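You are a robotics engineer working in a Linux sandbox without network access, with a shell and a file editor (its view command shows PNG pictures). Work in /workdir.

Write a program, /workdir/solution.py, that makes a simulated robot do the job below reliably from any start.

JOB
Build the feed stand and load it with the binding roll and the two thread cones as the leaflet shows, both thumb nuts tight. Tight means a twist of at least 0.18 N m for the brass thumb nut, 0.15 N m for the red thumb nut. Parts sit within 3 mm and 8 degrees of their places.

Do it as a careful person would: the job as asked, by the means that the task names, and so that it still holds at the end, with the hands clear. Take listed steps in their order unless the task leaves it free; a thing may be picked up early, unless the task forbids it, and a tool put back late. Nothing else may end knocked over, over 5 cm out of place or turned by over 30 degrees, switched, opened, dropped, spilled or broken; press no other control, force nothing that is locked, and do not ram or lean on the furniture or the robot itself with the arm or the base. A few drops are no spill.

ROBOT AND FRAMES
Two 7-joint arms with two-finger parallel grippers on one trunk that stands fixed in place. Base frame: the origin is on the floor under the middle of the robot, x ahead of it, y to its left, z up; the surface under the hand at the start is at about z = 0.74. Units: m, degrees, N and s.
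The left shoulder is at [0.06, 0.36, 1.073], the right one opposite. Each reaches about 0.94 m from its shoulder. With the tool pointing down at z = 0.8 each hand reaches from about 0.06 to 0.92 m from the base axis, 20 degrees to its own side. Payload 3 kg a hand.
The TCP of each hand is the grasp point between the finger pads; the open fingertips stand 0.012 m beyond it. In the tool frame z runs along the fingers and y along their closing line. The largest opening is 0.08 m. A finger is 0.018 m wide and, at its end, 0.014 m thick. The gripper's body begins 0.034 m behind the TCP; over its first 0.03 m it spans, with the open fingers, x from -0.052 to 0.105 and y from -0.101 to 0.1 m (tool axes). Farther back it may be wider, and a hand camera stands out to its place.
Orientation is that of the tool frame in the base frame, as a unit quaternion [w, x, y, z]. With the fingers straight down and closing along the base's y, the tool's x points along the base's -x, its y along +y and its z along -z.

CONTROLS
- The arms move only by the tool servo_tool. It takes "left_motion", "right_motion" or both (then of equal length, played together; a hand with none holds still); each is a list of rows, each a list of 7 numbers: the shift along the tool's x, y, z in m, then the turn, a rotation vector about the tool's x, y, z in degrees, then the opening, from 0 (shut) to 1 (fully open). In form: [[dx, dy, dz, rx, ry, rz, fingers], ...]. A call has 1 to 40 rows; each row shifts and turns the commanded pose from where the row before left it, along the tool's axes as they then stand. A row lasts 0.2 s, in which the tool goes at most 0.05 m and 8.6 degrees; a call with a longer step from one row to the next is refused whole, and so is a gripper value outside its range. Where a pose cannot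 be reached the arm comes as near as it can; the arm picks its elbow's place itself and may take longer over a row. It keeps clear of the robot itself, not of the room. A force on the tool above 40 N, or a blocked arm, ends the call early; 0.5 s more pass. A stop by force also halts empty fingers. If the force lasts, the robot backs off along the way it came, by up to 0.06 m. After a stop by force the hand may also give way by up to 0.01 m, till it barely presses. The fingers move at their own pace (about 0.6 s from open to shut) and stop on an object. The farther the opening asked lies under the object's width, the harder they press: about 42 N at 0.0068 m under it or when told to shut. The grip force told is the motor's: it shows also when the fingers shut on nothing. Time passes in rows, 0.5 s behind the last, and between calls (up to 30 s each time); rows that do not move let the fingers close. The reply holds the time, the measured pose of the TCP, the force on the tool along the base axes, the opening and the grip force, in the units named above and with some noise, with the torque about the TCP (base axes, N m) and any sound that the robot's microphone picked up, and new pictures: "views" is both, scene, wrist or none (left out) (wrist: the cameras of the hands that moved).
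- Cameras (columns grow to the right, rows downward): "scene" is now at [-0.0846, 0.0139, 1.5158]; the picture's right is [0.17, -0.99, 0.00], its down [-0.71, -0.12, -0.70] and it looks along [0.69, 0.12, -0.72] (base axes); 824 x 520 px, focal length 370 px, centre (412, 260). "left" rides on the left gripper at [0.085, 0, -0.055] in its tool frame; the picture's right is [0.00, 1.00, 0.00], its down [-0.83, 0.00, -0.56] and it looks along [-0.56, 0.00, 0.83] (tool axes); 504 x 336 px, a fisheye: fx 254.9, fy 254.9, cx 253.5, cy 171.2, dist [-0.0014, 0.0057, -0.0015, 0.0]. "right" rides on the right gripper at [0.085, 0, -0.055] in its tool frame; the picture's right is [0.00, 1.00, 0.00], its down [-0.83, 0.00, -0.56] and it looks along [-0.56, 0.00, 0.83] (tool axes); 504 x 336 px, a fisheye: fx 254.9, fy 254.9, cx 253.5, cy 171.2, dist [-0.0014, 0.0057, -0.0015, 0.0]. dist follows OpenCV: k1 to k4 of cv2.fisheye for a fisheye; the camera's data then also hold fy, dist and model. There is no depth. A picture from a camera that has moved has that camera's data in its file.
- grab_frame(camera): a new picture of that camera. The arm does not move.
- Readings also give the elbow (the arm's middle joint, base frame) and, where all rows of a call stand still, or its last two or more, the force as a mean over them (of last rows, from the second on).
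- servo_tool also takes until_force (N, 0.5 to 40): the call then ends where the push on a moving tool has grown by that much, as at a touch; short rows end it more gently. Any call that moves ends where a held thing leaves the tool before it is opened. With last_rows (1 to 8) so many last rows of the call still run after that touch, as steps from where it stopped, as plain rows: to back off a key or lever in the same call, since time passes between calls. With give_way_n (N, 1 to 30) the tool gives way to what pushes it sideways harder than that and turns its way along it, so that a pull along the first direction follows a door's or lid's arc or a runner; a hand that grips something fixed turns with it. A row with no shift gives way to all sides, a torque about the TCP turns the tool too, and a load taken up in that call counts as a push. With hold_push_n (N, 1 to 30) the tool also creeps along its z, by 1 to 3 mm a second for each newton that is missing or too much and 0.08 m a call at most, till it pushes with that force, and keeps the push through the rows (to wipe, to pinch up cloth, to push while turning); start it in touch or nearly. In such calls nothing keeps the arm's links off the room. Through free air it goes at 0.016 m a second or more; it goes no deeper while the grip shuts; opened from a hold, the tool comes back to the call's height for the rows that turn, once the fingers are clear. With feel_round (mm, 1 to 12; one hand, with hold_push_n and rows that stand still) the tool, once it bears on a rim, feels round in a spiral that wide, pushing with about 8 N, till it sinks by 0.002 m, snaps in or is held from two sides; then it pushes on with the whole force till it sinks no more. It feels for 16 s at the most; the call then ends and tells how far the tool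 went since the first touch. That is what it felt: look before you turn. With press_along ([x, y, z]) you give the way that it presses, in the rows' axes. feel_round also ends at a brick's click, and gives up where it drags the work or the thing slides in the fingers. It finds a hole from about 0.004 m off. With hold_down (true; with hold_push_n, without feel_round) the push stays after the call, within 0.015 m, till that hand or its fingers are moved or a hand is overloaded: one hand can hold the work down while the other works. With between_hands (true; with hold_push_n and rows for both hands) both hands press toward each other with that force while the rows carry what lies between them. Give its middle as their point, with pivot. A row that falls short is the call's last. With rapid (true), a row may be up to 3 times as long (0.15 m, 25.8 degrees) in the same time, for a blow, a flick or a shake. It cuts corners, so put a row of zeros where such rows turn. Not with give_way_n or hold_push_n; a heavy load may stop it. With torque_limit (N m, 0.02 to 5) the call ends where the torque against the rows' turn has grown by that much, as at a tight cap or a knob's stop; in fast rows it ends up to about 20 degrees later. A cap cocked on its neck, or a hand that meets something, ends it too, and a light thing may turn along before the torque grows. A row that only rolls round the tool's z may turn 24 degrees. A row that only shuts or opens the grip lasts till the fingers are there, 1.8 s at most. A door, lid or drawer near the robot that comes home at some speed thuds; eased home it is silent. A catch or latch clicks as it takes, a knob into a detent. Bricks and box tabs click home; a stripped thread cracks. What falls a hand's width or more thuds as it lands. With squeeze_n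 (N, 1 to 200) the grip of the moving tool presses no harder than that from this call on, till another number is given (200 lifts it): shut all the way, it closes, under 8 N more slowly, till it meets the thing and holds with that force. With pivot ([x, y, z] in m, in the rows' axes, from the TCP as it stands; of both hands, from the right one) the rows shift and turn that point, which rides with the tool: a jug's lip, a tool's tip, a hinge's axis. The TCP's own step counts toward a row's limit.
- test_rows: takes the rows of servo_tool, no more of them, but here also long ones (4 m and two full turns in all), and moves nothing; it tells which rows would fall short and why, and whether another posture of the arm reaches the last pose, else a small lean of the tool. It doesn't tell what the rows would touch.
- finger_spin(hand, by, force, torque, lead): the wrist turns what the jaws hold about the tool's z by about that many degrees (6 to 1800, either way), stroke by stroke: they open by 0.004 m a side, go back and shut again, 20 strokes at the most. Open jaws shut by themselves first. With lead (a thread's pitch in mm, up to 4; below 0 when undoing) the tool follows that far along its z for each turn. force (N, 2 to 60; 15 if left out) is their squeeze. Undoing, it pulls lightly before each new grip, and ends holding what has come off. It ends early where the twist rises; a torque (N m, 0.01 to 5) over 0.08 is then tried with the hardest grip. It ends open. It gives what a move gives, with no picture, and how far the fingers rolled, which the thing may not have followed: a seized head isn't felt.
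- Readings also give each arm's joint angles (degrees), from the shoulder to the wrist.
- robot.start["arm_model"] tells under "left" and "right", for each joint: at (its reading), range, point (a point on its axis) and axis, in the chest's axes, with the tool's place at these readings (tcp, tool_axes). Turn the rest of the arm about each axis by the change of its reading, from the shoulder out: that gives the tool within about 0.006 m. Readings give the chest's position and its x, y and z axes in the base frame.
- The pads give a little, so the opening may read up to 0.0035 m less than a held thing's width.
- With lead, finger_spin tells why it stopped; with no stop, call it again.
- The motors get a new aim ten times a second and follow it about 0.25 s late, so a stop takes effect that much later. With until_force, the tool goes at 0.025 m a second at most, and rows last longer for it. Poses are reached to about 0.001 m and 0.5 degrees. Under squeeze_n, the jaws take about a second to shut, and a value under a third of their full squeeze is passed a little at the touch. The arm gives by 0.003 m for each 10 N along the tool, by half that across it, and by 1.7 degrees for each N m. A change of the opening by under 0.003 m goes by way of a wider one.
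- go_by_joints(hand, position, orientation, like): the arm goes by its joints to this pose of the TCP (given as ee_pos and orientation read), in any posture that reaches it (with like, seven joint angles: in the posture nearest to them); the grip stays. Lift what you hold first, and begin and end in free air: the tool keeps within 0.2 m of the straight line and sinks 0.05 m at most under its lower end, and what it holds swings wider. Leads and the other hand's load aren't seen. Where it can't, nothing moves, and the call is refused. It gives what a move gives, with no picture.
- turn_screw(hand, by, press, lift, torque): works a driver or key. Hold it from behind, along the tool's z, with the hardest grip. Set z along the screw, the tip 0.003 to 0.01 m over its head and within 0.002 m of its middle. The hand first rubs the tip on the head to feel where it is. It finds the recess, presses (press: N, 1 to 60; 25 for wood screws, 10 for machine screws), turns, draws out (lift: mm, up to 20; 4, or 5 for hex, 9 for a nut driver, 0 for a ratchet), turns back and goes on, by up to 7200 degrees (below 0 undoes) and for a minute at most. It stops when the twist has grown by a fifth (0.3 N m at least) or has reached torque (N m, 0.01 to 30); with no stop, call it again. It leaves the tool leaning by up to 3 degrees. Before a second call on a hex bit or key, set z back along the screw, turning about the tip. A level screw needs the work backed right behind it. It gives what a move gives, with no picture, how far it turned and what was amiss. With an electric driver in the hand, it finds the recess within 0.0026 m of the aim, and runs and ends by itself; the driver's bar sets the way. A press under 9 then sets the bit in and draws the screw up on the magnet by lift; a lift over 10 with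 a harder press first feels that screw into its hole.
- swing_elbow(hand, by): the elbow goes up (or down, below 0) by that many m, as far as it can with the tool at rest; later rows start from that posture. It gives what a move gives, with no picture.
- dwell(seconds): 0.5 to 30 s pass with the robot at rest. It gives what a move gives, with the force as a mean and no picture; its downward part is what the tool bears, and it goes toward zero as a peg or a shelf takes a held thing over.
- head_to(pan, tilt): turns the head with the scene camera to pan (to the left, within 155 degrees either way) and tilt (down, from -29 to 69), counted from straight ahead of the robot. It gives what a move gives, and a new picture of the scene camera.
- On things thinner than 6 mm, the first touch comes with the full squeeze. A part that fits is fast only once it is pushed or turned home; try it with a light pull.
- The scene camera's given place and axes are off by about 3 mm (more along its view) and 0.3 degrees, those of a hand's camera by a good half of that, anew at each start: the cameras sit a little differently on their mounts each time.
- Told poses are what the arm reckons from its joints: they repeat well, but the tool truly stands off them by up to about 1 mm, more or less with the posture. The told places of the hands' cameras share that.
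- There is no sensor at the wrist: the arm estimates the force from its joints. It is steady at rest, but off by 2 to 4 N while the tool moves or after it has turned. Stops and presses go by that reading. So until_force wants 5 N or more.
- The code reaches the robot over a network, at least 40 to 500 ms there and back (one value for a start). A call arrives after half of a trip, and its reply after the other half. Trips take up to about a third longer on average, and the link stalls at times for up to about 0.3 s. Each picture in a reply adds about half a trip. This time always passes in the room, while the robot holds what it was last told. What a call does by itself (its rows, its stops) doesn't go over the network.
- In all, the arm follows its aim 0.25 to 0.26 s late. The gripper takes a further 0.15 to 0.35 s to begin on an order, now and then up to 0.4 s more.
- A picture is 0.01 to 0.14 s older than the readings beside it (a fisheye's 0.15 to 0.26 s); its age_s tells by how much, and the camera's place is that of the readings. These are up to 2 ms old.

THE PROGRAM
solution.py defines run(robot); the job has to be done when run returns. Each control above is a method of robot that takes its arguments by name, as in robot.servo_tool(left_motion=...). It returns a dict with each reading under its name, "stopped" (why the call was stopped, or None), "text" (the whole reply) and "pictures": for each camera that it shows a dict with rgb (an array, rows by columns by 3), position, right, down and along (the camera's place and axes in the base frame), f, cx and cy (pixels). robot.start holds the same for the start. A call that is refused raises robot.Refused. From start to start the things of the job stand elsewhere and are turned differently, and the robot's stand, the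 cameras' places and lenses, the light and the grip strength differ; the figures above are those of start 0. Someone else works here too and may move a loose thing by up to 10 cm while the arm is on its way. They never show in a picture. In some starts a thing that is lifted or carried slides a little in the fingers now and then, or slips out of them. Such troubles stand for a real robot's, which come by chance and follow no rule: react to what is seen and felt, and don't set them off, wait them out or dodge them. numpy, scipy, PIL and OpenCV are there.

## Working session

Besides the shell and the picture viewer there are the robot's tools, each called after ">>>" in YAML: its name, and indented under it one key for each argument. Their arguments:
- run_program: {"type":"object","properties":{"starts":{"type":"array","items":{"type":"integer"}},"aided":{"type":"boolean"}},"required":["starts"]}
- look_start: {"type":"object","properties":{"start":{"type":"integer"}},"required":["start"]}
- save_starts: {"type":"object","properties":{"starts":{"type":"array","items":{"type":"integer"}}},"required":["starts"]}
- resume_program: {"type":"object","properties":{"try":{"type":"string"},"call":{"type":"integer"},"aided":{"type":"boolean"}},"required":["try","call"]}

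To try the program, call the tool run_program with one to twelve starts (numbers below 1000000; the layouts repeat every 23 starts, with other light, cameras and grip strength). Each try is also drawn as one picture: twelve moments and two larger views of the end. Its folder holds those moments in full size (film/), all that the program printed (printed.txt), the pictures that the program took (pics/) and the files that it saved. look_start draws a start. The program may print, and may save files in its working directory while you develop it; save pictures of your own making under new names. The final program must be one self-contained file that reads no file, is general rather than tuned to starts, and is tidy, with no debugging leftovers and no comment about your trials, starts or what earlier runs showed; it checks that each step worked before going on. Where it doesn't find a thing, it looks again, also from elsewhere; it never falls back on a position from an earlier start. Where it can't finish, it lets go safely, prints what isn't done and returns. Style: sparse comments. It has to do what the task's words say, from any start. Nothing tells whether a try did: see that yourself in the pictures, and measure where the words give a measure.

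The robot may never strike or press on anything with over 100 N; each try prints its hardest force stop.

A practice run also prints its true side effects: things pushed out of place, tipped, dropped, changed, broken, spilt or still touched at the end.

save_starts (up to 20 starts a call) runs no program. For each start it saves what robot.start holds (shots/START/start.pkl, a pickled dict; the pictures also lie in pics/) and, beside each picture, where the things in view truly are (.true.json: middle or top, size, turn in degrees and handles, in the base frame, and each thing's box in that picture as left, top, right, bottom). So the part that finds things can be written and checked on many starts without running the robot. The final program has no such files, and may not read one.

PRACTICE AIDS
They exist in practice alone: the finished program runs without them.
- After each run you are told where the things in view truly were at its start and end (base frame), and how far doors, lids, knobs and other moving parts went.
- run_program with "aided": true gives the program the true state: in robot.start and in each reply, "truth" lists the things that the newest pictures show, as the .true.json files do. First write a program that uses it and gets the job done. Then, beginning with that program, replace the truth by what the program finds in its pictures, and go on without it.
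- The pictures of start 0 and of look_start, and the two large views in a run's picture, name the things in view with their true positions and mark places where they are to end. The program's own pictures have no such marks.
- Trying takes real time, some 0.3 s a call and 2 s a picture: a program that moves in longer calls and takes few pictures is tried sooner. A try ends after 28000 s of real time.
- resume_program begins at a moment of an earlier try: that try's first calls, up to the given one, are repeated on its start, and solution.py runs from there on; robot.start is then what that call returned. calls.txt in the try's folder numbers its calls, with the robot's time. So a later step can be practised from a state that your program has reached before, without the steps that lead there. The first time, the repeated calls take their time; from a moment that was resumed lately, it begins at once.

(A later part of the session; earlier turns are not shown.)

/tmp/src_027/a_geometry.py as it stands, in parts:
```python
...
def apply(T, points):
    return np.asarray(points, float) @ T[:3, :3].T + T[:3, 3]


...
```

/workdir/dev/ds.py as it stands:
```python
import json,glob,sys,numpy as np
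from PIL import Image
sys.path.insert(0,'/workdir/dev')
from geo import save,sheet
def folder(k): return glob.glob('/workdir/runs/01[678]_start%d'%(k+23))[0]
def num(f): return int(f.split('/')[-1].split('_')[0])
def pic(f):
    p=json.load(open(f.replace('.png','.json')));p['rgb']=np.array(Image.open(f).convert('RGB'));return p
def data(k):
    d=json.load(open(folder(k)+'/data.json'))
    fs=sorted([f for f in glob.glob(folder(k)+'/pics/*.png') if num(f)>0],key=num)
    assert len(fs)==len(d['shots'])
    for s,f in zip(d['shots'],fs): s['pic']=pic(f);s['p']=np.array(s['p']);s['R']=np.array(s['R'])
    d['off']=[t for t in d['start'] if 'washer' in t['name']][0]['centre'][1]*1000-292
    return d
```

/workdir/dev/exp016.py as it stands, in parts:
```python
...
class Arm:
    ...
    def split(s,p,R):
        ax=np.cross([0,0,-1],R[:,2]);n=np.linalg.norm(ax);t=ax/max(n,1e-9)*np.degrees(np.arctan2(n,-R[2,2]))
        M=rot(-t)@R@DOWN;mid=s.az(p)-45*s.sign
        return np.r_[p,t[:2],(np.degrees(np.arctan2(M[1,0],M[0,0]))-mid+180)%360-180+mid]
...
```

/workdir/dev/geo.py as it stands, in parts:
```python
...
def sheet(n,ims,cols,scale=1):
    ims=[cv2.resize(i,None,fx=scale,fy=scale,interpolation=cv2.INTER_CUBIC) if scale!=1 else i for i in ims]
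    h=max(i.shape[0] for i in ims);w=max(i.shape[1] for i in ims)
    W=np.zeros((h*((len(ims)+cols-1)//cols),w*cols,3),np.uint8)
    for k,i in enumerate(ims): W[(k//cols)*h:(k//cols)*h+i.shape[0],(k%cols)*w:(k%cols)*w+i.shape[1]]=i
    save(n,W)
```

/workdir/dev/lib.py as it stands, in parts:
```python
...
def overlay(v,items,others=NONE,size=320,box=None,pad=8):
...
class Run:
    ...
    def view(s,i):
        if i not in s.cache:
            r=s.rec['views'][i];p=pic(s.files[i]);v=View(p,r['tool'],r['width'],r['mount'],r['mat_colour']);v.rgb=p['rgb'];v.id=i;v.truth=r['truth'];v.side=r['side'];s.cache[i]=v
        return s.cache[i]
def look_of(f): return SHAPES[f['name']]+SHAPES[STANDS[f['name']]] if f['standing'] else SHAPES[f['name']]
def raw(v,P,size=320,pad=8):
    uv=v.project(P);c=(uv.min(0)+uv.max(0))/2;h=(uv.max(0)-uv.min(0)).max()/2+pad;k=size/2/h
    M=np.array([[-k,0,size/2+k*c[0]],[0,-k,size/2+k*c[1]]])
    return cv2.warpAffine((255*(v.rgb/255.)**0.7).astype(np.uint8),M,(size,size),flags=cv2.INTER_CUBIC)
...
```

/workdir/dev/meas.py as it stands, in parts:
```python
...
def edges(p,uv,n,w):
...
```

View /workdir/pics/show.png

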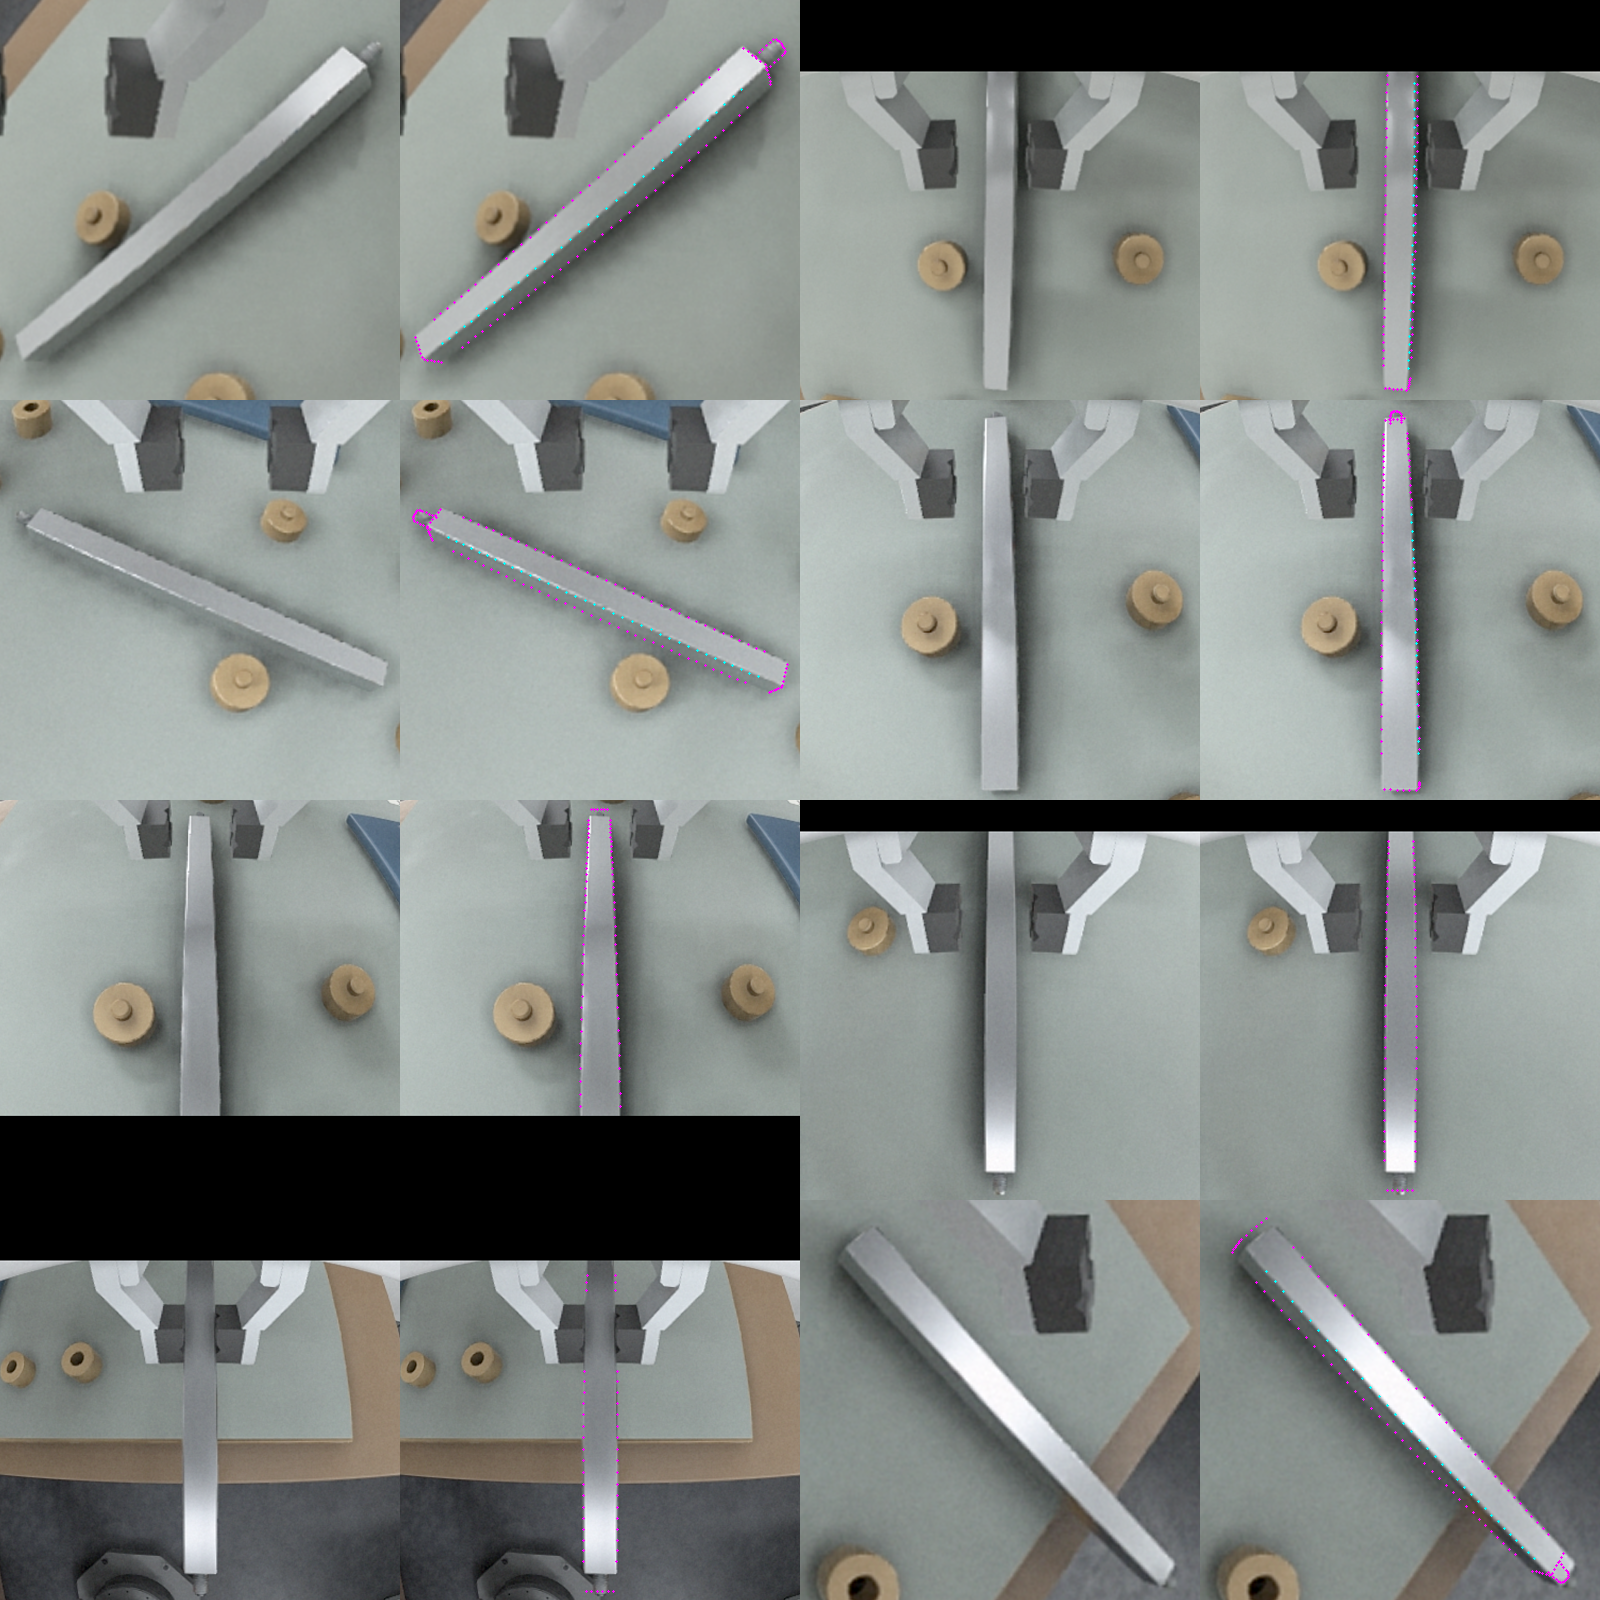

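```bash
cd /workdir/dev && sed -n '184,290p' ../runs/027_start63/log.txt | cut -c1-190; cat t50.py
```

```text
 315   832 PLAN holder holder right cost 0.8 pitch 0 from [610.0, -352.0, 751.0] 
 316   836   inspect holder [0.1, 1.6, 0.4] [0.0, 0.1, 0.2] score 0.87 share 0.19 
 317   840   inspect holder [-0.3, -1.1, 0.8] [-0.4, 0.1, -0.1] score 0.82 share 0.12 
 320   846   grip w 29.0 (29.0) F [1.1, 0.5, 0.3] 20.8
 322   851   hold firm [0.1, -0.2, 0.0] [0.1, 0.0, 0.0] slid [12.5, 0.0, -8.9] [-0.0, 26.6, 0.0] [-0.03, 0.07] SLID 
 322   851   host base [0.1, 0.4, 0.4] [0.0, 0.0, -0.1] share 0.83 at [694.7, 61.1, 752.0] t0.1
 322   851   host pin [-0.5, 1.1, -0.0] [-0.8, -0.4, -0.0] share 0.85 at [676.9, -59.8, 764.0] t0.7
 323   858   hold firm [-0.1, -0.0, -0.0] [-0.0, 0.0, 0.0] slid [8.4, -0.1, -1.5] [-0.0, 15.1, 0.0] [-0.01, -0.0]  
 323   858   host base [-0.5, 0.1, -0.1] [-0.0, -0.0, 0.1] share 0.90 at [694.2, 61.1, 751.9] t0.0
 323   858   host pin [0.9, 0.2, -0.1] [-0.2, 0.7, -0.0] share 0.67 at [676.5, -59.8, 763.8] t0.5
 325   862   entry left 11.7 F [0.2, 1.3, 0.8] z 880.6 stop
 326   863   hold firm [-0.0, 0.0, 0.0] [-0.0, -0.1, 0.0] slid [-9.8, -0.3, 10.2] [0.2, -8.6, -0.0] [-0.01, 0.03]  
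 326   863   host base [-0.1, -0.2, -0.1] [-0.0, -0.0, 0.0] share 0.89 at [694.2, 60.9, 751.8] t0.0
 326   863   host pin [0.6, -0.2, -0.1] [0.2, 0.4, -0.0] share 0.67 at [676.4, -60.0, 763.7] t0.6
 328   867   entry left 10.9 F [-0.2, -0.5, 0.5] z 879.6 stop
 330   870   entry left 11.0 F [-0.4, -0.2, 0.9] z 879.8 stop
 332   874   entry left 11.0 F [-1.1, -0.1, 0.6] z 879.7 stop
 334   877   entry left 10.8 F [0.1, -1.3, 0.1] z 879.5 stop
 336   880   entry left 10.9 F [0.5, 1.2, 0.7] z 879.6 stop
 337   882   hold firm [0.2, 0.0, -0.0] [-0.0, -0.1, 0.0] slid [-2.3, -0.0, 5.8] [0.1, 1.4, -0.0] [0.0, 0.04]  
 337   882   host base [0.1, -0.1, -0.2] [-0.0, -0.0, -0.0] share 0.90 at [694.3, 60.8, 751.6] t0.0
 337   882   host pin [0.3, 0.1, -0.0] [-0.1, 0.2, -0.0] share 0.67 at [676.5, -60.1, 763.5] t0.9
 339   886   entry left 10.8 F [0.0, -0.1, -0.4] z 879.4 stop
 341   890   entry left 10.7 F [-1.3, 0.6, 0.3] z 879.3 stop
 343   893   entry left 10.7 F [0.4, -0.2, 0.8] z 879.3 stop
 345   896   entry left 10.7 F [0.4, -0.6, 1.1] z 879.3 stop
 345   896 TROUBLE the holder would not go to its place
 347   901   hold firm [0.0, 0.0, -0.3] [-0.0, -0.0, 0.0] slid [-2.6, -0.1, 4.0] [0.0, 0.8, -0.0] [-0.01, 0.02]  
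 349   904   touch left 6.9 F [-0.1, -0.3, 1.6] z 783.8 stop
 352   910   inspect holder [-4.8, 2.6, -0.2] [0.0, -0.1, 0.0] score 0.56 share 0.09 
 354   913 PLAN holder holder right cost 0.1 pitch 0 from [660.0, -177.0, 752.0] 
 355   918   inspect holder [-0.5, 0.4, -1.1] [0.1, 0.1, 0.0] score 0.82 share 0.10 
 356   922   inspect holder [0.1, 0.0, 0.1] [0.1, 0.1, 0.0] score 0.74 share 0.06 
 359   928   grip w 29.4 (29.0) F [-1.2, -1.2, 0.4] 19.8
 361   934   hold firm [-0.4, -0.0, -0.6] [0.0, 0.0, 0.0] slid [10.8, 0.1, -8.7] [-0.0, 26.2, 0.0] [0.0, 0.07] SLID 
 361   934   host base [0.4, 0.1, 0.2] [0.0, 0.0, -0.1] share 0.76 at [694.7, 60.9, 751.8] t0.0
 361   934   host pin [-1.0, 0.1, -0.0] [-0.1, -0.8, 0.0] share 0.87 at [676.8, -60.0, 763.7] t0.6
 362   940   hold firm [-0.1, -0.0, -0.2] [0.0, -0.0, 0.0] slid [-1.1, 0.1, -3.5] [0.0, -14.5, 0.0] [-0.01, -0.01]  
 362   940   host base [-1.1, 0.2, 0.0] [0.0, -0.0, 0.3] share 0.94 at [693.6, 61.1, 751.9] t0.0
 362   940   host pin [0.5, -0.0, -0.0] [0.0, 0.4, -0.0] share 0.65 at [676.2, -59.9, 763.6] t0.6
 364   944   entry left 11.3 F [0.1, -0.7, -0.3] z 879.2 stop
 365   945   hold firm [-0.2, -0.0, 0.0] [0.0, -0.1, -0.0] slid [-4.6, -0.1, 7.7] [-0.1, -4.4, 0.1] [-0.0, 0.03]  
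 365   945   host base [0.6, -0.2, 0.0] [-0.0, -0.0, -0.2] share 0.87 at [694.3, 60.9, 751.9] t0.0
 365   945   host pin [0.4, -0.1, -0.0] [0.1, 0.3, -0.0] share 0.63 at [676.5, -60.0, 763.6] t0.8
 367   949   entry left 10.0 F [0.7, -0.4, -0.8] z 877.8 stop
 369   953   entry left 10.5 F [0.3, -0.5, 1.5] z 878.4 stop
 371   956   entry left 10.4 F [-0.7, -0.5, 2.2] z 878.3 stop
 373   959   entry left 10.9 F [0.1, 0.9, 1.6] z 878.8 stop
 375   962   entry left 10.1 F [0.1, 0.4, 1.3] z 878.0 stop
 376   964   hold firm [-0.3, 0.1, -0.2] [-0.0, -0.0, 0.0] slid [-1.9, 0.4, 6.1] [-0.2, 2.6, 0.1] [-0.0, 0.02]  
 376   964   host base [0.1, 0.2, -0.0] [-0.0, -0.0, -0.0] share 0.93 at [694.3, 61.1, 751.9] t0.0
 376   964   host pin [-0.0, -0.3, -0.0] [0.2, -0.0, -0.0] share 0.79 at [676.5, -59.7, 763.6] t0.6
 378   968   entry left 10.8 F [-0.7, 0.6, 0.7] z 878.3 stop
 380   972   entry left 10.7 F [0.0, -0.3, 0.8] z 878.2 stop
 382   975   entry left 10.8 F [-1.1, -1.6, 0.5] z 878.3 stop
 384   979   entry left 0.4 F [1.4, -1.4, 0.5] z 867.3 
 386   984   down left 6.8 F [2.1, -0.7, 1.0] z 824.1 stop
 389   989   onpost holder [-0.1, 0.0, 0.2] t0.5 score 0.58 share 0.44 
 389   989 PLAN black cone black cone right cost 5.3 pitch 25 from [922.0, -301.0, 741.0] 
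 390   994   inspect black cone [0.2, -0.0, -0.3] [-0.2, 0.3, -0.0] score 0.84 share 0.21 
 391   998 STOPPED stopped in row 13 (right hand): the force on the tool passed its limit at 40 N (the readings are from after the stop); the commanded pose is now the measured one [923.2, -
 391   998 TROUBLE the right arm was stopped: stopped in row 13 (right hand): the force on the tool passed its limit at 40 N (the readings are from after the stop); the commanded pose is now
 396  1014   onpost black cone [-0.3, 0.1, 4.8] t0.5 score 0.29 share 0.33 
 396  1014 found black cone 0.9 [922.5, -301.0, 739.5] t0 False
 396  1014 PLAN black cone black cone right cost 9.4 pitch 25 from [923.0, -301.0, 739.0] 
 397  1024   inspect black cone [-0.1, 0.1, -0.1] [-0.2, 0.0, -0.0] score 0.81 share 0.14 
 398  1029 TROUBLE the right arm fell short
 403  1046   onpost black cone [-0.3, 0.1, 4.6] t0.5 score 0.27 share 0.28 
 403  1046 found black cone 0.9 [922.2, -301.1, 739.8] t0 False
 403  1046 PLAN black cone black cone right cost 9.6 pitch 25 from [922.0, -301.0, 740.0] 
 404  1051   inspect black cone [0.1, 0.3, -0.6] [0.4, -0.4, 0.1] score 0.85 share 0.20 
 405  1056 TROUBLE the right arm fell short
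 410  1073   onpost black cone [-0.1, 0.0, -2.0] t0.5 score 0.23 share 0.30 
 410  1073 found black cone 0.9 [922.2, -301.0, 739.4] t0 False
 410  1073 PLAN black cone black cone right cost 9.5 pitch 25 from [922.0, -301.0, 739.0] 
 411  1082   inspect black cone [0.3, 0.1, 0.7] [0.6, 0.1, -0.0] score 0.79 share 0.14 
 412  1088 STOPPED stopped in row 17 (right hand): the force on the tool passed its limit at 40 N (the readings are from after the stop); the commanded pose is now the measured one [922.0, -
 412  1088 TROUBLE the right arm was stopped: stopped in row 17 (right hand): the force on the tool passed its limit at 40 N (the readings are from after the stop); the commanded pose is now
 417  1104   onpost black cone [-0.4, 0.1, 4.6] t0.5 score 0.29 share 0.26 
 417  1104 found black cone 0.88 [922.4, -301.0, 739.3] t0 False
 417  1104 PLAN black cone black cone right cost 13.4 pitch 25 from [922.0, -301.0, 739.0] 
 418  1109   inspect black cone [-0.7, -0.6, 0.1] [0.1, -0.0, 0.0] score 0.87 share 0.18 
 419  1114 TROUBLE the right arm fell short
 426  1136   onpost black cone [-0.3, 0.1, 4.6] t0.5 score 0.27 share 0.29 
 426  1136 found black cone 0.91 [922.3, -300.8, 739.3] t0 False
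 426  1136 PLAN black cone black cone right cost 13.3 pitch 25 from [922.0, -301.0, 739.0] 
 427  1145   inspect black cone [0.2, -0.3, 1.1] [0.5, 0.1, -0.0] score 0.79 share 0.15 
 428  1151 TROUBLE the right arm fell short
 433  1168   onpost black cone [-0.2, 0.1, 5.1] t0.5 score 0.28 share 0.26 
 433  1168 found black cone 0.9 [922.5, -300.9, 739.5] t0 False
 433  1168 PLAN black cone black cone right cost 13.4 pitch 25 from [922.0, -301.0, 739.0] 
 434  1177   inspect black cone [-0.3, 0.1, 0.1] [-0.2, 0.1, -0.0] score 0.81 share 0.16 
 435  1183 TROUBLE the right arm fell short
 440  1200   onpost black cone [-0.2, 0.2, 4.8] t0.5 score 0.28 share 0.31 
 440  1200 found black cone 0.91 [922.2, -301.0, 739.5] t0 False
 440  1200 PLAN black cone mast right cost 0.9 pitch 0 from [845.0, -338.0, 753.0] to [575.0, 60.0, 752.0]
 441  1206   inspect mast [-0.0, -1.4, -0.0] [-0.3, -0.2, -1.0] score 0.74 share 0.74 
 442  1210   inspect mast [-0.4, 0.4, -0.4] [-0.0, 0.3, -0.8] score 0.78 share 0.78 
 445  1216   grip w 11.6 (12.0) F [-1.2, 1.6, 0.3] 42.3
 447  1223   hold firm [-1.5, 0.2, -0.2] [-0.0, -0.4, 0.0] slid [-2.2, 0.4, 1.9] [-0.0, 1.1, -0.0] [0.18, 0.21]  
 449  1227   touch left 2.4 F [-0.4, -0.9, 3.6] z 910.4 
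 452  1233   inspect mast [1.2, -0.5, -0.5] [-0.1, -0.0, -0.6] score 0.62 share 0.62 
 452  1233 PLAN black cone black cone right cost 2.5 pitch 25 from [922.0, -301.0, 739.0] 
 454  1240   inspect black cone [-0.1, 0.0, 0.7] [-0.4, 0.3, -0.0] score 0.79 share 0.14 
 455  1245   inspect black cone [0.0, -0.2, 0.5] [0.2, -0.2, 0.1] score 0.85 share 0.17 
 458  1252   grip w 36.3 (37.0) F [-1.9, 0.3, -0.1] 22.2
 460  1258   hold firm [-0.0, 0.3, 0.7] [-0.2, -0.2, 0.1] slid [-0.0, 0.3, 0.8] [-0.2, -0.3, 0.1] [0.19, 0.19]  
from lib import *
r=Run(sys.argv[1]);a,b=int(sys.argv[2]),int(sys.argv[3])
arms={s:Arm(Fake,s) for s in ('left','right')}
np.set_printoptions(precision=0,suppress=True,linewidth=200)
for c,side,goal,tool,F,w,j,opt,el in r.rec['moves']:
    if a<=c<=b:
        A=arms[side];q=A.coordinates(tool);g=A.coordinates(goal);wr,fo,roll,cost=A.posture(tool[None]);be=A.beads(tool[None],w)[0]
        print(c,side[0],'at',q,'goal',g,'F',F,'w%.0f'%w,'j',np.array(j),'el',1000*np.array(el),'mod',be[-1,:3],'c%.1f'%cost[0])
```

```bash
cd /workdir/dev && OMP_NUM_THREADS=1 python t50.py 027_63 388 413 | cut -c1-230 | head -40; cat > showhold.py <<'EOF'
from lib import *
r=Run(sys.argv[1]);calls=[int(c) for c in sys.argv[2].split(',')];ims=[]
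for f in r.fits:
    if f['call'] in calls and f['kind']=='hold':
        v=r.view(f['views'][-1]);sh=look_of(f);box=np.vstack([apply(f[k],sh.edges[:,:3]) for k in ('T','slid')])
        ims+=[raw(v,box,400),overlay(v,[(sh,f['T'])],f['others'],400,box),overlay(v,[(sh,f['slid'])],f['others'],400,box)]
sheet('show',ims,3)
EOF
OMP_NUM_THREADS=1 python showhold.py 027_63 322,323,361,376; cat ../src/c_vision.py
```

```text
388 r at [679. -60. 844.  13.  23. 150.] goal [679. -60. 844.  13.  23. 150.] F [ 0.  1. -2.] w40 j [   6.   54.   22.   73.    3.   73. -130.] el [ 355. -300. 1199.] mod [ 410. -449. 1261.] c0.1
389 r at [680. -60. 939.  13.  23. 150.] goal [679. -60. 938.  13.  23. 150.] F [ 0. -0. -0.] w40 j [   4.   47.   24.   72.    4.   81. -127.] el [ 338. -305. 1235.] mod [ 385. -449. 1302.] c0.2
390 r at [ 922. -300.  929.   -9.  -24.   50.] goal [ 922. -301.  931.   -9.  -24.   50.] F [-4. -2. -4.] w48 j [ 10.  61.  -9.  52.  -5.  44. -40.] el [ 373. -316. 1155.] mod [ 402. -333. 1232.] c0.7
391 r at [ 923. -302.  865.  -10.  -24.  -20.] goal [ 923. -301.  848.   -9.  -24.  -20.] F [-6.  2.  0.] w48 j [ 15.  69. -20.  49.   7.  41.  28.] el [ 379. -302. 1113.] mod [ 415. -255. 1193.] c0.7
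392 r at [ 923. -302.  866.  -10.  -24.  -20.] goal [ 923. -302.  865.  -10.  -24.  -20.] F [-6.  1.  2.] w59 j [ 15.  69. -20.  50.   7.  40.  28.] el [ 378. -301. 1116.] mod [ 415. -254. 1195.] c0.7
393 r at [ 924. -301.  900.  -10.  -24.  -20.] goal [ 923. -302.  900.  -10.  -24.  -20.] F [-7.  1. -0.] w59 j [ 16.  66. -20.  50.   6.  43.  27.] el [ 376. -301. 1133.] mod [ 409. -257. 1213.] c0.7
394 r at [ 798. -310.  993.   -0.   -0.  -66.] goal [ 798. -309.  993.    0.    0.  -66.] F [-7.  1.  0.] w59 j [ 20.  41. -23.  72.  16.  69.  62.] el [ 321. -301. 1260.] mod [ 353. -278. 1344.] c0.2
395 r at [ 798. -310.  992.    0.    0.   34.] goal [ 798. -309.  993.    0.    0.   34.] F [-3.  0. -0.] w59 j [  8.  40.  -6.  72.   4.  68. -32.] el [ 323. -332. 1264.] mod [ 354. -368. 1342.] c0.0
396 r at [ 798. -310.  993.   -0.    0.  134.] goal [ 798. -309.  993.    0.    0.  134.] F [-1. -1. -3.] w59 j [  -2.   40.    9.   72.   -6.   69. -127.] el [ 325. -357. 1264.] mod [ 354. -453. 1342.] c0.0
397 r at [ 923. -300.  889.   -9.  -25.  -90.] goal [ 922. -301.  889.   -9.  -25.  -90.] F [-8.  2.  2.] w48 j [ 20.  68. -28.  52.  18.  42.  92.] el [ 374. -288. 1127.] mod [ 411. -186. 1212.] c1.1
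398 r at [ 922. -301.  863.  -10.  -23.  -19.] goal [ 922. -300.  847.   -9.  -25.  -20.] F [-6.  2. 21.] w48 j [ 15.  70. -20.  47.   7.  43.  27.] el [ 380. -302. 1108.] mod [ 414. -254. 1189.] c0.8
399 r at [ 921. -301.  862.  -11.  -22.  -19.] goal [ 922. -301.  863.  -10.  -23.  -19.] F [-5.  0. -2.] w59 j [ 15.  70. -20.  47.   7.  44.  27.] el [ 380. -302. 1107.] mod [ 414. -254. 1187.] c0.8
400 r at [ 922. -302.  885.   -9.  -25.  -20.] goal [ 921. -301.  900.  -11.  -22.  -19.] F [-7.  1. -1.] w59 j [ 16.  66. -20.  52.   7.  40.  27.] el [ 376. -300. 1132.] mod [ 412. -256. 1211.] c0.6
401 r at [ 798. -310.  993.    0.   -0.  -66.] goal [ 798. -309.  993.    0.    0.  -66.] F [-7.  0.  1.] w59 j [ 20.  42. -24.  72.  16.  70.  62.] el [ 322. -300. 1259.] mod [ 353. -279. 1343.] c0.2
402 r at [ 798. -310.  994.   -0.    0.   34.] goal [ 798. -309.  993.    0.    0.   34.] F [-3.  0. -2.] w59 j [  8.  40.  -6.  72.   4.  69. -32.] el [ 323. -331. 1264.] mod [ 353. -365. 1343.] c0.0
403 r at [ 798. -309.  994.    0.   -0.  134.] goal [ 798. -309.  993.    0.    0.  134.] F [ 0. -0. -2.] w59 j [  -2.   40.    9.   72.   -6.   68. -127.] el [ 325. -358. 1265.] mod [ 353. -456. 1343.] c0.0
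404 r at [ 922. -300.  929.   -9.  -25.   50.] goal [ 922. -301.  930.   -9.  -25.   50.] F [-2. -0. -2.] w48 j [ 11.  61. -11.  53.  -4.  43. -40.] el [ 372. -313. 1157.] mod [ 402. -331. 1234.] c0.6
405 r at [ 921. -301.  863.  -10.  -23.  -20.] goal [ 922. -301.  847.   -9.  -25.  -20.] F [-5.  0. 22.] w48 j [ 16.  70. -21.  48.   8.  42.  26.] el [ 379. -301. 1111.] mod [ 415. -257. 1192.] c0.8
406 r at [ 921. -302.  863.  -10.  -22.  -20.] goal [ 921. -301.  863.  -10.  -23.  -20.] F [-6.  1. -1.] w59 j [ 16.  70. -21.  47.   8.  44.  26.] el [ 379. -302. 1109.] mod [ 414. -257. 1189.] c0.8
407 r at [ 922. -302.  885.  -10.  -22.  -20.] goal [ 921. -302.  900.  -10.  -22.  -20.] F [-6.  2. -1.] w59 j [ 16.  68. -21.  48.   8.  45.  26.] el [ 378. -302. 1119.] mod [ 410. -258. 1201.] c0.8
408 r at [ 797. -310.  992.    0.   -1.  -66.] goal [ 798. -310.  993.    0.    0.  -66.] F [-8.  2.  1.] w59 j [ 21.  41. -25.  73.  17.  69.  62.] el [ 320. -298. 1261.] mod [ 352. -279. 1346.] c0.2
409 r at [ 798. -309.  992.    0.    0.   34.] goal [ 798. -310.  993.    0.    0.   34.] F [-3. -0. -0.] w59 j [ 10.  40.  -9.  72.   6.  69. -33.] el [ 324. -326. 1262.] mod [ 354. -366. 1341.] c0.0
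410 r at [ 799. -310.  994.   -0.   -0.  134.] goal [ 798. -310.  993.    0.    0.  134.] F [ 0.  2. -2.] w59 j [  -2.   40.    8.   72.   -6.   69. -128.] el [ 325. -356. 1263.] mod [ 353. -454. 1343.] c0.0
411 r at [ 922. -301.  889.   -9.  -25.  -90.] goal [ 922. -301.  889.   -9.  -25.  -90.] F [-6.  1.  4.] w48 j [ 21.  68. -31.  52.  21.  42.  91.] el [ 374. -285. 1125.] mod [ 411. -184. 1212.] c1.1
412 r at [ 922. -302.  866.   -8.  -24.  -20.] goal [ 922. -302.  848.   -8.  -24.  -20.] F [-5.  0. -0.] w48 j [ 16.  68. -21.  51.  10.  40.  25.] el [ 378. -300. 1117.] mod [ 416. -261. 1198.] c0.7
413 r at [ 922. -302.  866.   -8.  -24.  -20.] goal [ 922. -302.  866.   -8.  -24.  -20.] F [-5.  0. -1.] w59 j [ 16.  68. -21.  51.  11.  40.  25.] el [ 378. -300. 1118.] mod [ 416. -261. 1198.] c0.7

# ---------------------------------------------------------------- pictures

TABLE_TOP, MAT_TOP = 740, 752
CAMERA_FROM_TOOL = np.array([0, -39.2, -93.3])  # in the camera's axes


def hand_pieces(opening):
    """Corners of the fingers and the palm in the tool frame."""
    finger = np.array([(0, 12), (14, 12), (0, -6), (16, -6), (12, -34), (29, -24), (29, -34)], float)
    fingers = [np.array([(x, side * (opening / 2 + y), z) for y, z in finger for x in (-9.5, 9.5)]) for side in (-1, 1)]
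    return fingers, [grid([-23, 23], [y, y + 17], [-34, -50]) for y in range(-102, 102, 17)]


def sample(image, pixels):
    flat = pixels.reshape(-1, pixels.shape[-2], 2).astype(np.float32)
    found = cv2.remap(image, flat[..., 0], flat[..., 1], cv2.INTER_LINEAR)
    return found.reshape(pixels.shape[:-1] + image.shape[2:])


class View:
    """A picture of a hand's camera, with its colours taken relative to the mat."""

    def __init__(self, picture, tool, opening, mount, mat_colour=None):
        u, _, v = np.linalg.svd(np.array([picture[k] for k in ('right', 'down', 'along')], float).T)
        self.told = pose(tool[:3, 3] + u @ v @ CAMERA_FROM_TOOL, u @ v)
        self.mount, self.tool, self.opening = mount, tool, opening
        self.focal, self.lens = np.array([picture['f'], picture['fy']]), picture['dist']
        self.centre = np.array([picture['cx'], picture['cy']]) - 0.5
        rgb = np.asarray(picture['rgb'], np.float32)
        lit = cv2.circle(np.zeros(rgb.shape[:2], np.float32), self.centre.astype(int).tolist(), 272, 1, -1)
        lit[:3] = lit[-3:] = lit[:, :3] = lit[:, -3:] = 0
        fingers, palm = hand_pieces(opening)
        self.field = self.without(lit, [apply(tool, corners) for corners in palm], 5)
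        self.clear = self.without(self.field, [apply(tool, corners) for corners in fingers], 5)
        logs = np.log(cv2.GaussianBlur(rgb, (0, 0), 0.8) + 8)
        self.mat_colour = self._mat_colour(logs, mat_colour)
        self.image = (cv2.GaussianBlur(rgb, (0, 0), 0.6) + 8) * np.exp(-self.mat_colour)
        self.colours = self._classes(logs - self.mat_colour)

    @property
    def camera(self):
        return self.told @ self.mount

    @property
    def eye(self):
        return self.camera[:3, 3]

    def project(self, points):
        camera = self.camera
        q = (points - camera[:3, 3]) @ camera[:3, :3]
        r = np.hypot(q[..., 0], q[..., 1]) + 1e-9
        a = np.arctan2(r, q[..., 2])
        bent = a * np.polyval([*self.lens[::-1], 1], a * a)
        return self.centre + self.focal * q[..., :2] * (bent / r)[..., None]

    def rays(self):
        """Directions of every other pixel, in the camera's axes."""
        rows, columns = (np.arange(0.5, n, 2) for n in self.clear.shape)
        bent = (np.stack(np.meshgrid(columns, rows), -1) - self.centre) / self.focal
        a = np.linalg.norm(bent, axis=2, keepdims=True)
        return np.dstack([unit(bent) * np.sin(a), np.cos(a)])

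    def slopes(self, points):
        """Pixels of the points, and how they move with each coordinate."""
        pixels = self.project(points[:, None] + 0.1 * np.eye(4, 3, -1))
        return pixels[:, 0], 10 * (pixels[:, 1:] - pixels[:, :1])

    def without(self, mask, bodies, border):
        mask = mask.copy()
        for corners in bodies:
            hull = cv2.convexHull(self.project(corners).astype(np.int32))
            cv2.fillConvexPoly(mask, hull, 0)
            cv2.polylines(mask, [hull], True, 0, border)
        return mask

    def shows(self, points):
        pixels, (x, y, z) = self.project(points), apply(inverse(self.tool), points).T
        before_fingers = (z < 30) & ((x > 10) | (abs(y) < self.opening / 2 - 1))
        return np.where(before_fingers, sample(self.field, pixels), sample(self.clear, pixels)) > 0.9

    def _mat_colour(self, logs, before):
        spots = grid(np.arange(560, 870, 8.), np.arange(-340, 450, 8.), [MAT_TOP])
        spots = spots[self.shows(spots)]
        if len(spots) < 50:
            return before if before is not None else np.median(logs.reshape(-1, 3), 0)
        seen = sample(logs, self.project(spots))
        colour = np.median(seen, 0) if before is None else before
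        for _ in range(3):
            off = seen - colour
            alike = (np.ptp(off, axis=1) < 0.07) & (abs(off[:, 1]) < 0.45)
            if alike.sum() > 30:
                colour = np.median(seen[alike], 0)
        return colour

    def _classes(self, logs):
        red, blue, light = logs[..., 0] - logs[..., 1], logs[..., 2] - logs[..., 1], logs.max(2)

        def near(r, b, reach):
            return ramp(np.hypot(red - r, blue - b), 1.25 * reach, 0.75 * reach)

        grey = near(0.02, 0.03, 0.16)
        plain = (near(0, 0, 0.04) * (abs(light) < 0.4) * self.clear).astype(np.float32)
        around = cv2.blur(plain * light, (71, 71)) / (cv2.blur(plain, (71, 71)) + 0.03)
        mat = near(0, 0, 0.11) * ramp(abs(light - around), 0.35, 0.15)
        blue_base, wood = near(-0.21, 0.25, 0.17), near(0.23, -0.23, 0.17)
        maps = [ramp(red, 0.5, 0.7) * ramp(blue, -0.45, -0.3),
                near(0.52, -0.7, 0.25),
                ramp(blue, -0.45, -0.65) * ramp(red + 0.5 * blue, 0.15, 0.0),
                ramp(red, -0.2, -0.35) * ramp(blue, -0.05, -0.2),
                blue_base,
                wood,
                ramp(light, -0.5, -0.75) * near(0.02, 0.05, 0.3),
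                grey * ramp(light - around + 3 * red, 0.1, 0.3),
                near(0.045, 0.11, 0.075) * ramp(light, -0.8, -0.55),
                mat,
                np.full_like(red, 0.5)]
        return np.vstack(maps).astype(np.float32)

    def colour(self, pixels, classes):
        """How well the pixels match their colour classes."""
        rows = np.clip(pixels[..., 1], 0, len(self.clear) - 1) + classes * len(self.clear)
        return sample(self.colours, np.stack([pixels[..., 0], rows], -1))

    def features(self, shape, T, others, kind='outline'):
        """The shape's outline or surface points that this picture shows, in the base frame."""
        rows = getattr(shape, kind)(apply(inverse(T), self.eye))
        count = len(rows)
        rows[:, :3] = apply(T, rows[:, :3])
        for k in range(3, rows.shape[1] - 1, 3):
            rows[:, k:k + 3] = rows[:, k:k + 3] @ T[:3, :3].T
        if count:
            rows = rows[self.shows(rows[:, :3]) & ~hidden(rows[:, :3], self.eye, others)]
        return rows, len(rows) / max(count, 1)


def edge_frames(view, rows):
    """Pixels, slopes and image normals of outline points, and which of them border the body."""
    pixels, slopes = view.slopes(rows[:, :3])
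    run = unit(np.einsum('ni,nij->nj', rows[:, 3:6], slopes))
    normals = run[:, ::-1] * [1, -1]
    outward = dot(normals, np.einsum('ni,nij->nj', rows[:, 6:9], slopes))
    return pixels, slopes, normals * np.where(outward < 0, -1, 1)[:, None], outward != 0


def likeness(shape, T, views, others, shifts=np.zeros((1, 3))):
    """How well the shape matches the pictures at each shift of its pose, from 0 to about 1."""
    total, weight = np.zeros(len(shifts)), 0.1
    for view in views:
        rows, share = view.features(shape, T, others)
        if share < 0.2 or len(rows) < 8:
            continue
        rows = rows[::len(rows) // 100 + 1]
        pixels, slopes, normals, rim = edge_frames(view, rows)
        pixels = pixels + np.einsum('si,nij->snj', shifts, slopes)
        inner, outer = pixels - 1.5 * normals, pixels + 1.5 * normals
        step = np.linalg.norm(np.sqrt(sample(view.image, inner)) - np.sqrt(sample(view.image, outer)), axis=2)
        step = ramp(step, 0.03, 0.2)
        border = np.where(rows[:, 9] == ANY, 0.7 * step, view.colour(inner, rows[:, 9]) - view.colour(outer, rows[:, 9]))
        skin, _ = view.features(shape, T, others, 'surface')
        skin, filled = skin[skin[:, 6] != ANY], step
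        if len(skin):
            pixels, slopes = view.slopes(skin[:, :3])
            filled = view.colour(pixels + np.einsum('si,nij->snj', shifts, slopes), skin[:, 6])
        score = step.mean(1) + (border * rim).sum(1) / max(rim.sum(), 1) + filled.mean(1)
        trust = share * min(1, 250 / np.linalg.norm(T[:3, 3] - view.eye))
        total, weight = total + trust * score / 2.5, weight + trust
    return total / weight


def search(shape, T, views, others, shifts):
    scores = likeness(shape, T, views, others, shifts)
    return scores.max(), shifted(T, shifts[scores.argmax()])


def edge_offsets(view, rows, window):
    """How far the nearest fitting edge lies from each outline point, in pixels along its normal."""
    pixels, slopes, normals, rim = edge_frames(view, rows)
    steps = np.arange(-window - 2, window + 2.01, 0.5)
    line = pixels[:, None] + steps[:, None] * normals[:, None]
    aside = (normals[:, ::-1] * [1, -1])[:, None]
    profile = sum(sample(view.image, line + k * aside) for k in (-1, 0, 1)) / 3
    slope = np.linalg.norm(profile[:, 4:-2] - profile[:, 2:-4], axis=2)
    own = view.colour(line, rows[:, 9:])
    inner, outer = own[:, :-6], own[:, 6:]
    fitting = 0.15 + np.where(rim[:, None], inner * (1 - 0.7 * outer), inner * outer)
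    steps = steps[3:-3]
    peaks = np.zeros(slope.shape, bool)
    peaks[:, 1:-1] = (slope[:, 1:-1] >= slope[:, 2:]) & (slope[:, 1:-1] > slope[:, :-2])
    contrast = slope / np.sqrt(profile[:, 3:-3].mean(2) + 0.01) / 2
    best = (peaks * np.sqrt(contrast) * fitting * np.exp(-(steps / window) ** 2)).argmax(1).clip(1, len(steps) - 2)
    n = np.arange(len(rows))
    before, peak, after = (slope[n, best + k] for k in (-1, 0, 1))
    offsets = steps[best] + (0.25 * (before - after) / np.minimum(before - 2 * peak + after, -1e-6)).clip(-0.5, 0.5)
    weights = peaks[n, best] * ramp(contrast[n, best], 0.012, 0.06) * ramp(fitting[n, best], 0.1, 0.5) * np.where(rim, 1, 0.5)
    return offsets, weights, np.einsum('nij,nj->ni', slopes, normals)


def support(shape, T, views, others):
    """How much edge lies on the outline beyond what chance would give, as a share of the shape's edge points."""
    total = 0
    for view in views:
        rows, _ = view.features(shape, T, others)
        if len(rows):
            offsets, weights, _ = edge_offsets(view, rows, 2)
            total += (weights * np.exp(-(offsets / 0.7) ** 2) - 0.12).sum()
    return total / len(shape.edges) / len(views)


def refine(shape, T, views, others, spread, about=None, mount=None, windows=(4, 3, 2, 2, 1.5)):
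    """Fits the pose to the edges in the pictures, and with it the camera's mount if one is given.

    spread: how far the pose may be off along and round the axes of the frame `about`.
    Also gives the share of edges that fit.
    """
    about = pose(apply(T, UP * shape.height / 2)) if about is None else about
    spread = np.r_[spread, [1.5, 1.5, 2, 0.25, 0.25, 0.25] if mount is not None else []]
    prior, moved, share = np.diag(1 / np.maximum(spread, 1e-3) ** 2), np.zeros(len(spread)), 0
    for window in windows:
        found = []
        for view in views:
            rows, _ = view.features(shape, T, others)
            if len(rows) >= 8:
                offsets, weights, by_place = edge_offsets(view, rows, window)
                frames = [(about, 1)] + [(view.camera, -1)] * (mount is not None)
                found.append(np.column_stack([offsets, weights] + [
                    sign * by @ frame[:3, :3] for frame, sign in frames
                    for by in (by_place, np.radians(np.cross(rows[:, :3] - frame[:3, 3], by_place)))]))
        if not found:
            return T, 0
        offsets, weights, by = np.split(np.vstack(found), [1, 2], axis=1)
        change = np.zeros(len(spread))
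        for _ in range(6):
            misses = offsets - by @ change[:, None]
            trust = weights / (1 + (misses / (0.25 * window)) ** 2)
            change = np.linalg.solve(by.T @ (trust * by) + prior, (by.T @ (trust * offsets))[:, 0] - prior @ moved)
        share = np.mean((abs(misses) < 0.8) & (weights > 0.1))
        moved += change
        T = about @ pose(change[:3], turn(*change[3:6])) @ inverse(about) @ T
        about = shifted(about, about[:3, :3] @ change[:3])
        if mount is not None:
            mount[:] = mount @ pose(change[6:9], turn(*change[9:]))
    return T, share
```

View /workdir/pics/show.png

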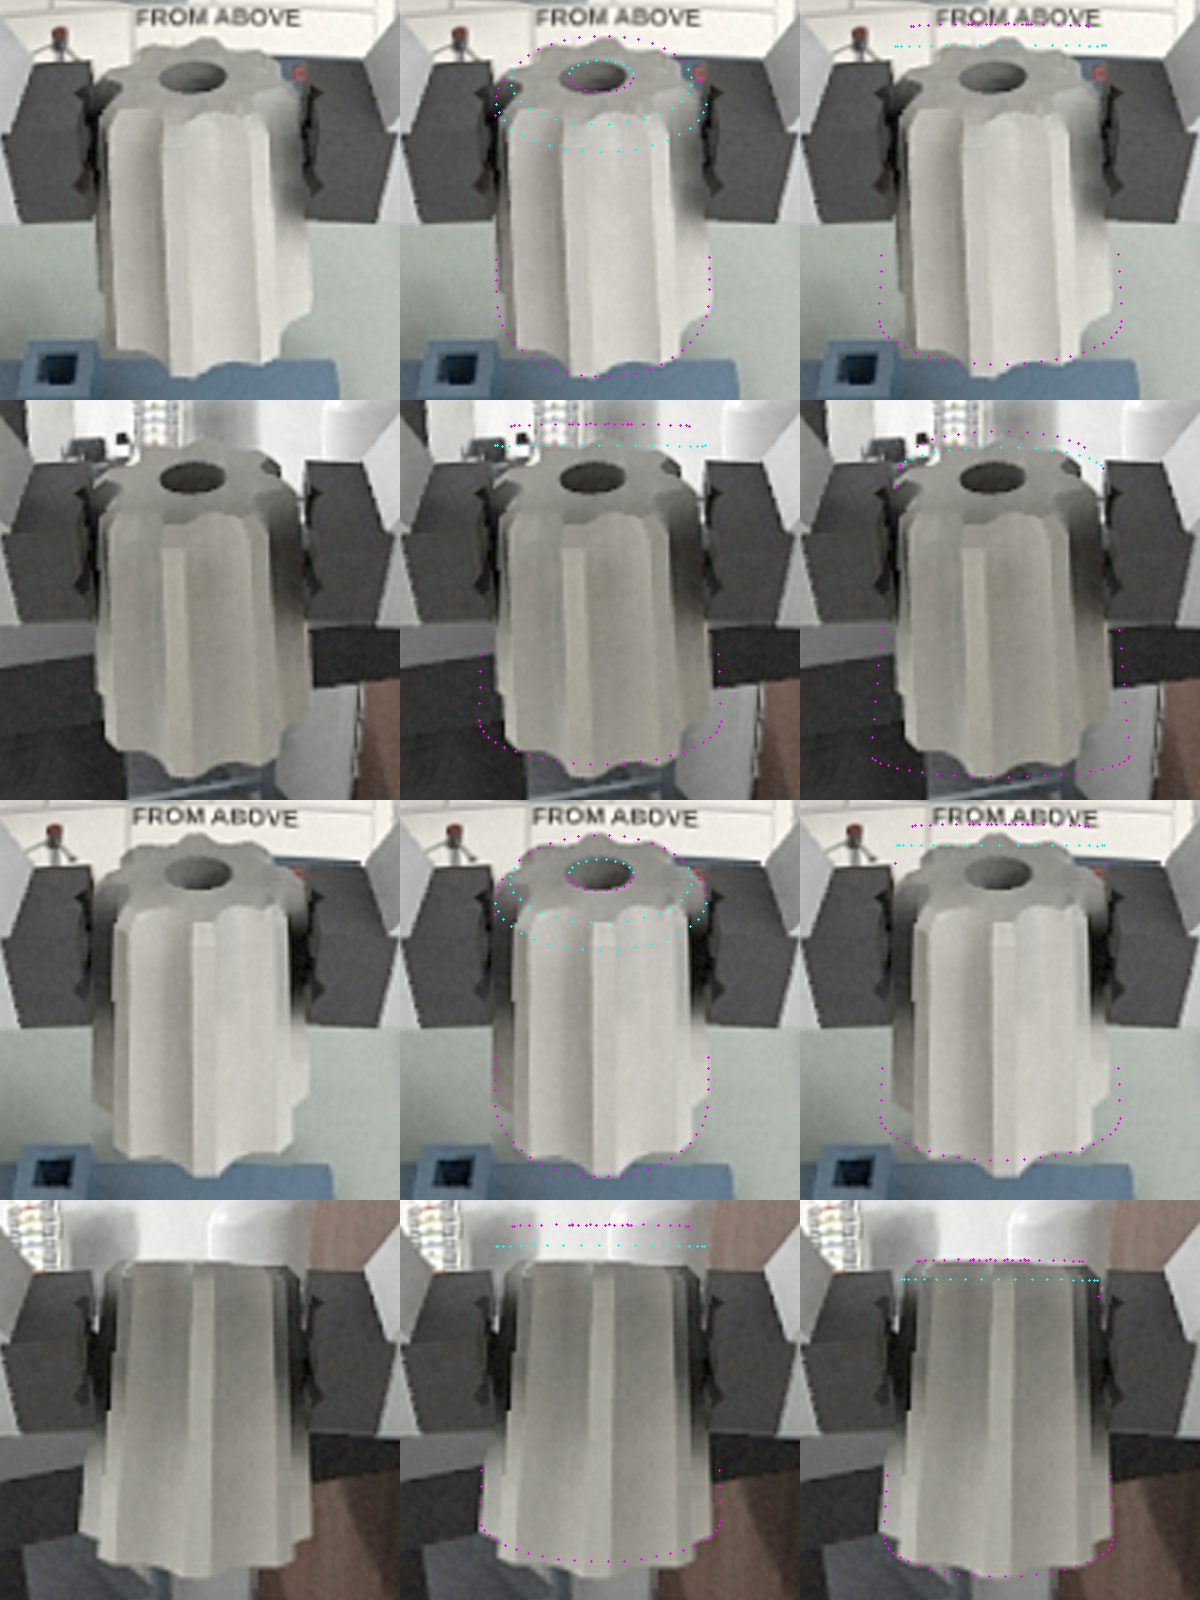

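```bash
cd /workdir/dev && ls ../runs | tr '\n' ' ' | tail -c 1500; echo; grep -c SLID ../runs/02[0-7]_*/log.txt | grep -v ':0' | head -50; grep SLID ../runs/02[47]_*/log.txt | cut -c9-210 | head -50
```

```text
003_start3 004_start6 005_start6 006_start6 007_start6 008_start1 008_start16 008_start5 008_start6 009_start1 009_start6 010_start6 011_start6 012_start6 013_start6 014_start6 015_start6 016_start23 017_start24 017_start25 017_start26 017_start27 017_start28 017_start29 017_start30 017_start31 017_start32 017_start33 017_start34 018_start35 018_start36 018_start37 018_start38 018_start39 018_start40 018_start41 018_start42 018_start43 018_start44 018_start45 019_start4 020_start5 021_start5 021_start6 022_start1 022_start16 022_start5 022_start6 023_start0 023_start1 023_start12 023_start16 023_start2 023_start3 023_start5 023_start6 024_start0 024_start12 024_start13 024_start15 024_start18 024_start2 024_start21 024_start3 024_start4 024_start7 025_start4 026_start4 027_start47 027_start51 027_start52 027_start54 027_start55 027_start56 027_start57 027_start60 027_start62 027_start63 027_start65 027_start66 
../runs/023_start16/log.txt:2
../runs/023_start2/log.txt:2
../runs/024_start13/log.txt:1
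../runs/024_start15/log.txt:1
../runs/024_start18/log.txt:1
../runs/024_start2/log.txt:1
../runs/027_start63/log.txt:2
../runs/027_start66/log.txt:2
024_start13/log.txt: 421   927   hold firm [-0.1, -0.0, -0.0] [0.0, -0.0, -0.0] slid [-1.8, 0.0, 3.9] [0.0, 10.0, -0.0] [-0.02, 0.05] SLID 
024_start15/log.txt: 514  1205   hold firm [0.1, 0.0, 0.1] [0.0, 0.0, -0.0] slid [2.8, 0.0, -1.8] [0.1, 18.8, -0.0] [-0.02, 0.05] SLID 
024_start18/log.txt: 100   290   hold firm [-0.4, 0.1, 0.1] [0.0, 0.1, 0.1] slid [-0.3, 0.1, 3.1] [-0.0, -0.1, 0.0] [0.01, 0.3] SLID TRUE-est [0.4, -0.5, -3.6] tilt 0
024_start2/log.txt: 421   946   hold firm [-0.7, 0.0, -0.7] [0.0, -0.0, -0.0] slid [-2.9, -0.0, 4.1] [0.0, 10.5, -0.0] [0.0, 0.07] SLID 
027_start63/log.txt: 322   851   hold firm [0.1, -0.2, 0.0] [0.1, 0.0, 0.0] slid [12.5, 0.0, -8.9] [-0.0, 26.6, 0.0] [-0.03, 0.07] SLID 
027_start63/log.txt: 361   934   hold firm [-0.4, -0.0, -0.6] [0.0, 0.0, 0.0] slid [10.8, 0.1, -8.7] [-0.0, 26.2, 0.0] [0.0, 0.07] SLID 
027_start66/log.txt:  34   124   hold firm [0.4, 0.0, 0.7] [-0.0, -0.1, -0.0] slid [-1.3, -0.0, 5.3] [0.1, 2.7, -0.0] [0.01, 0.09] SLID 
027_start66/log.txt: 102   288   hold firm [0.6, -0.0, 0.1] [-0.0, -0.1, -0.0] slid [0.1, -0.0, 2.7] [0.0, 0.3, 0.0] [0.01, 0.16] SLID 
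```

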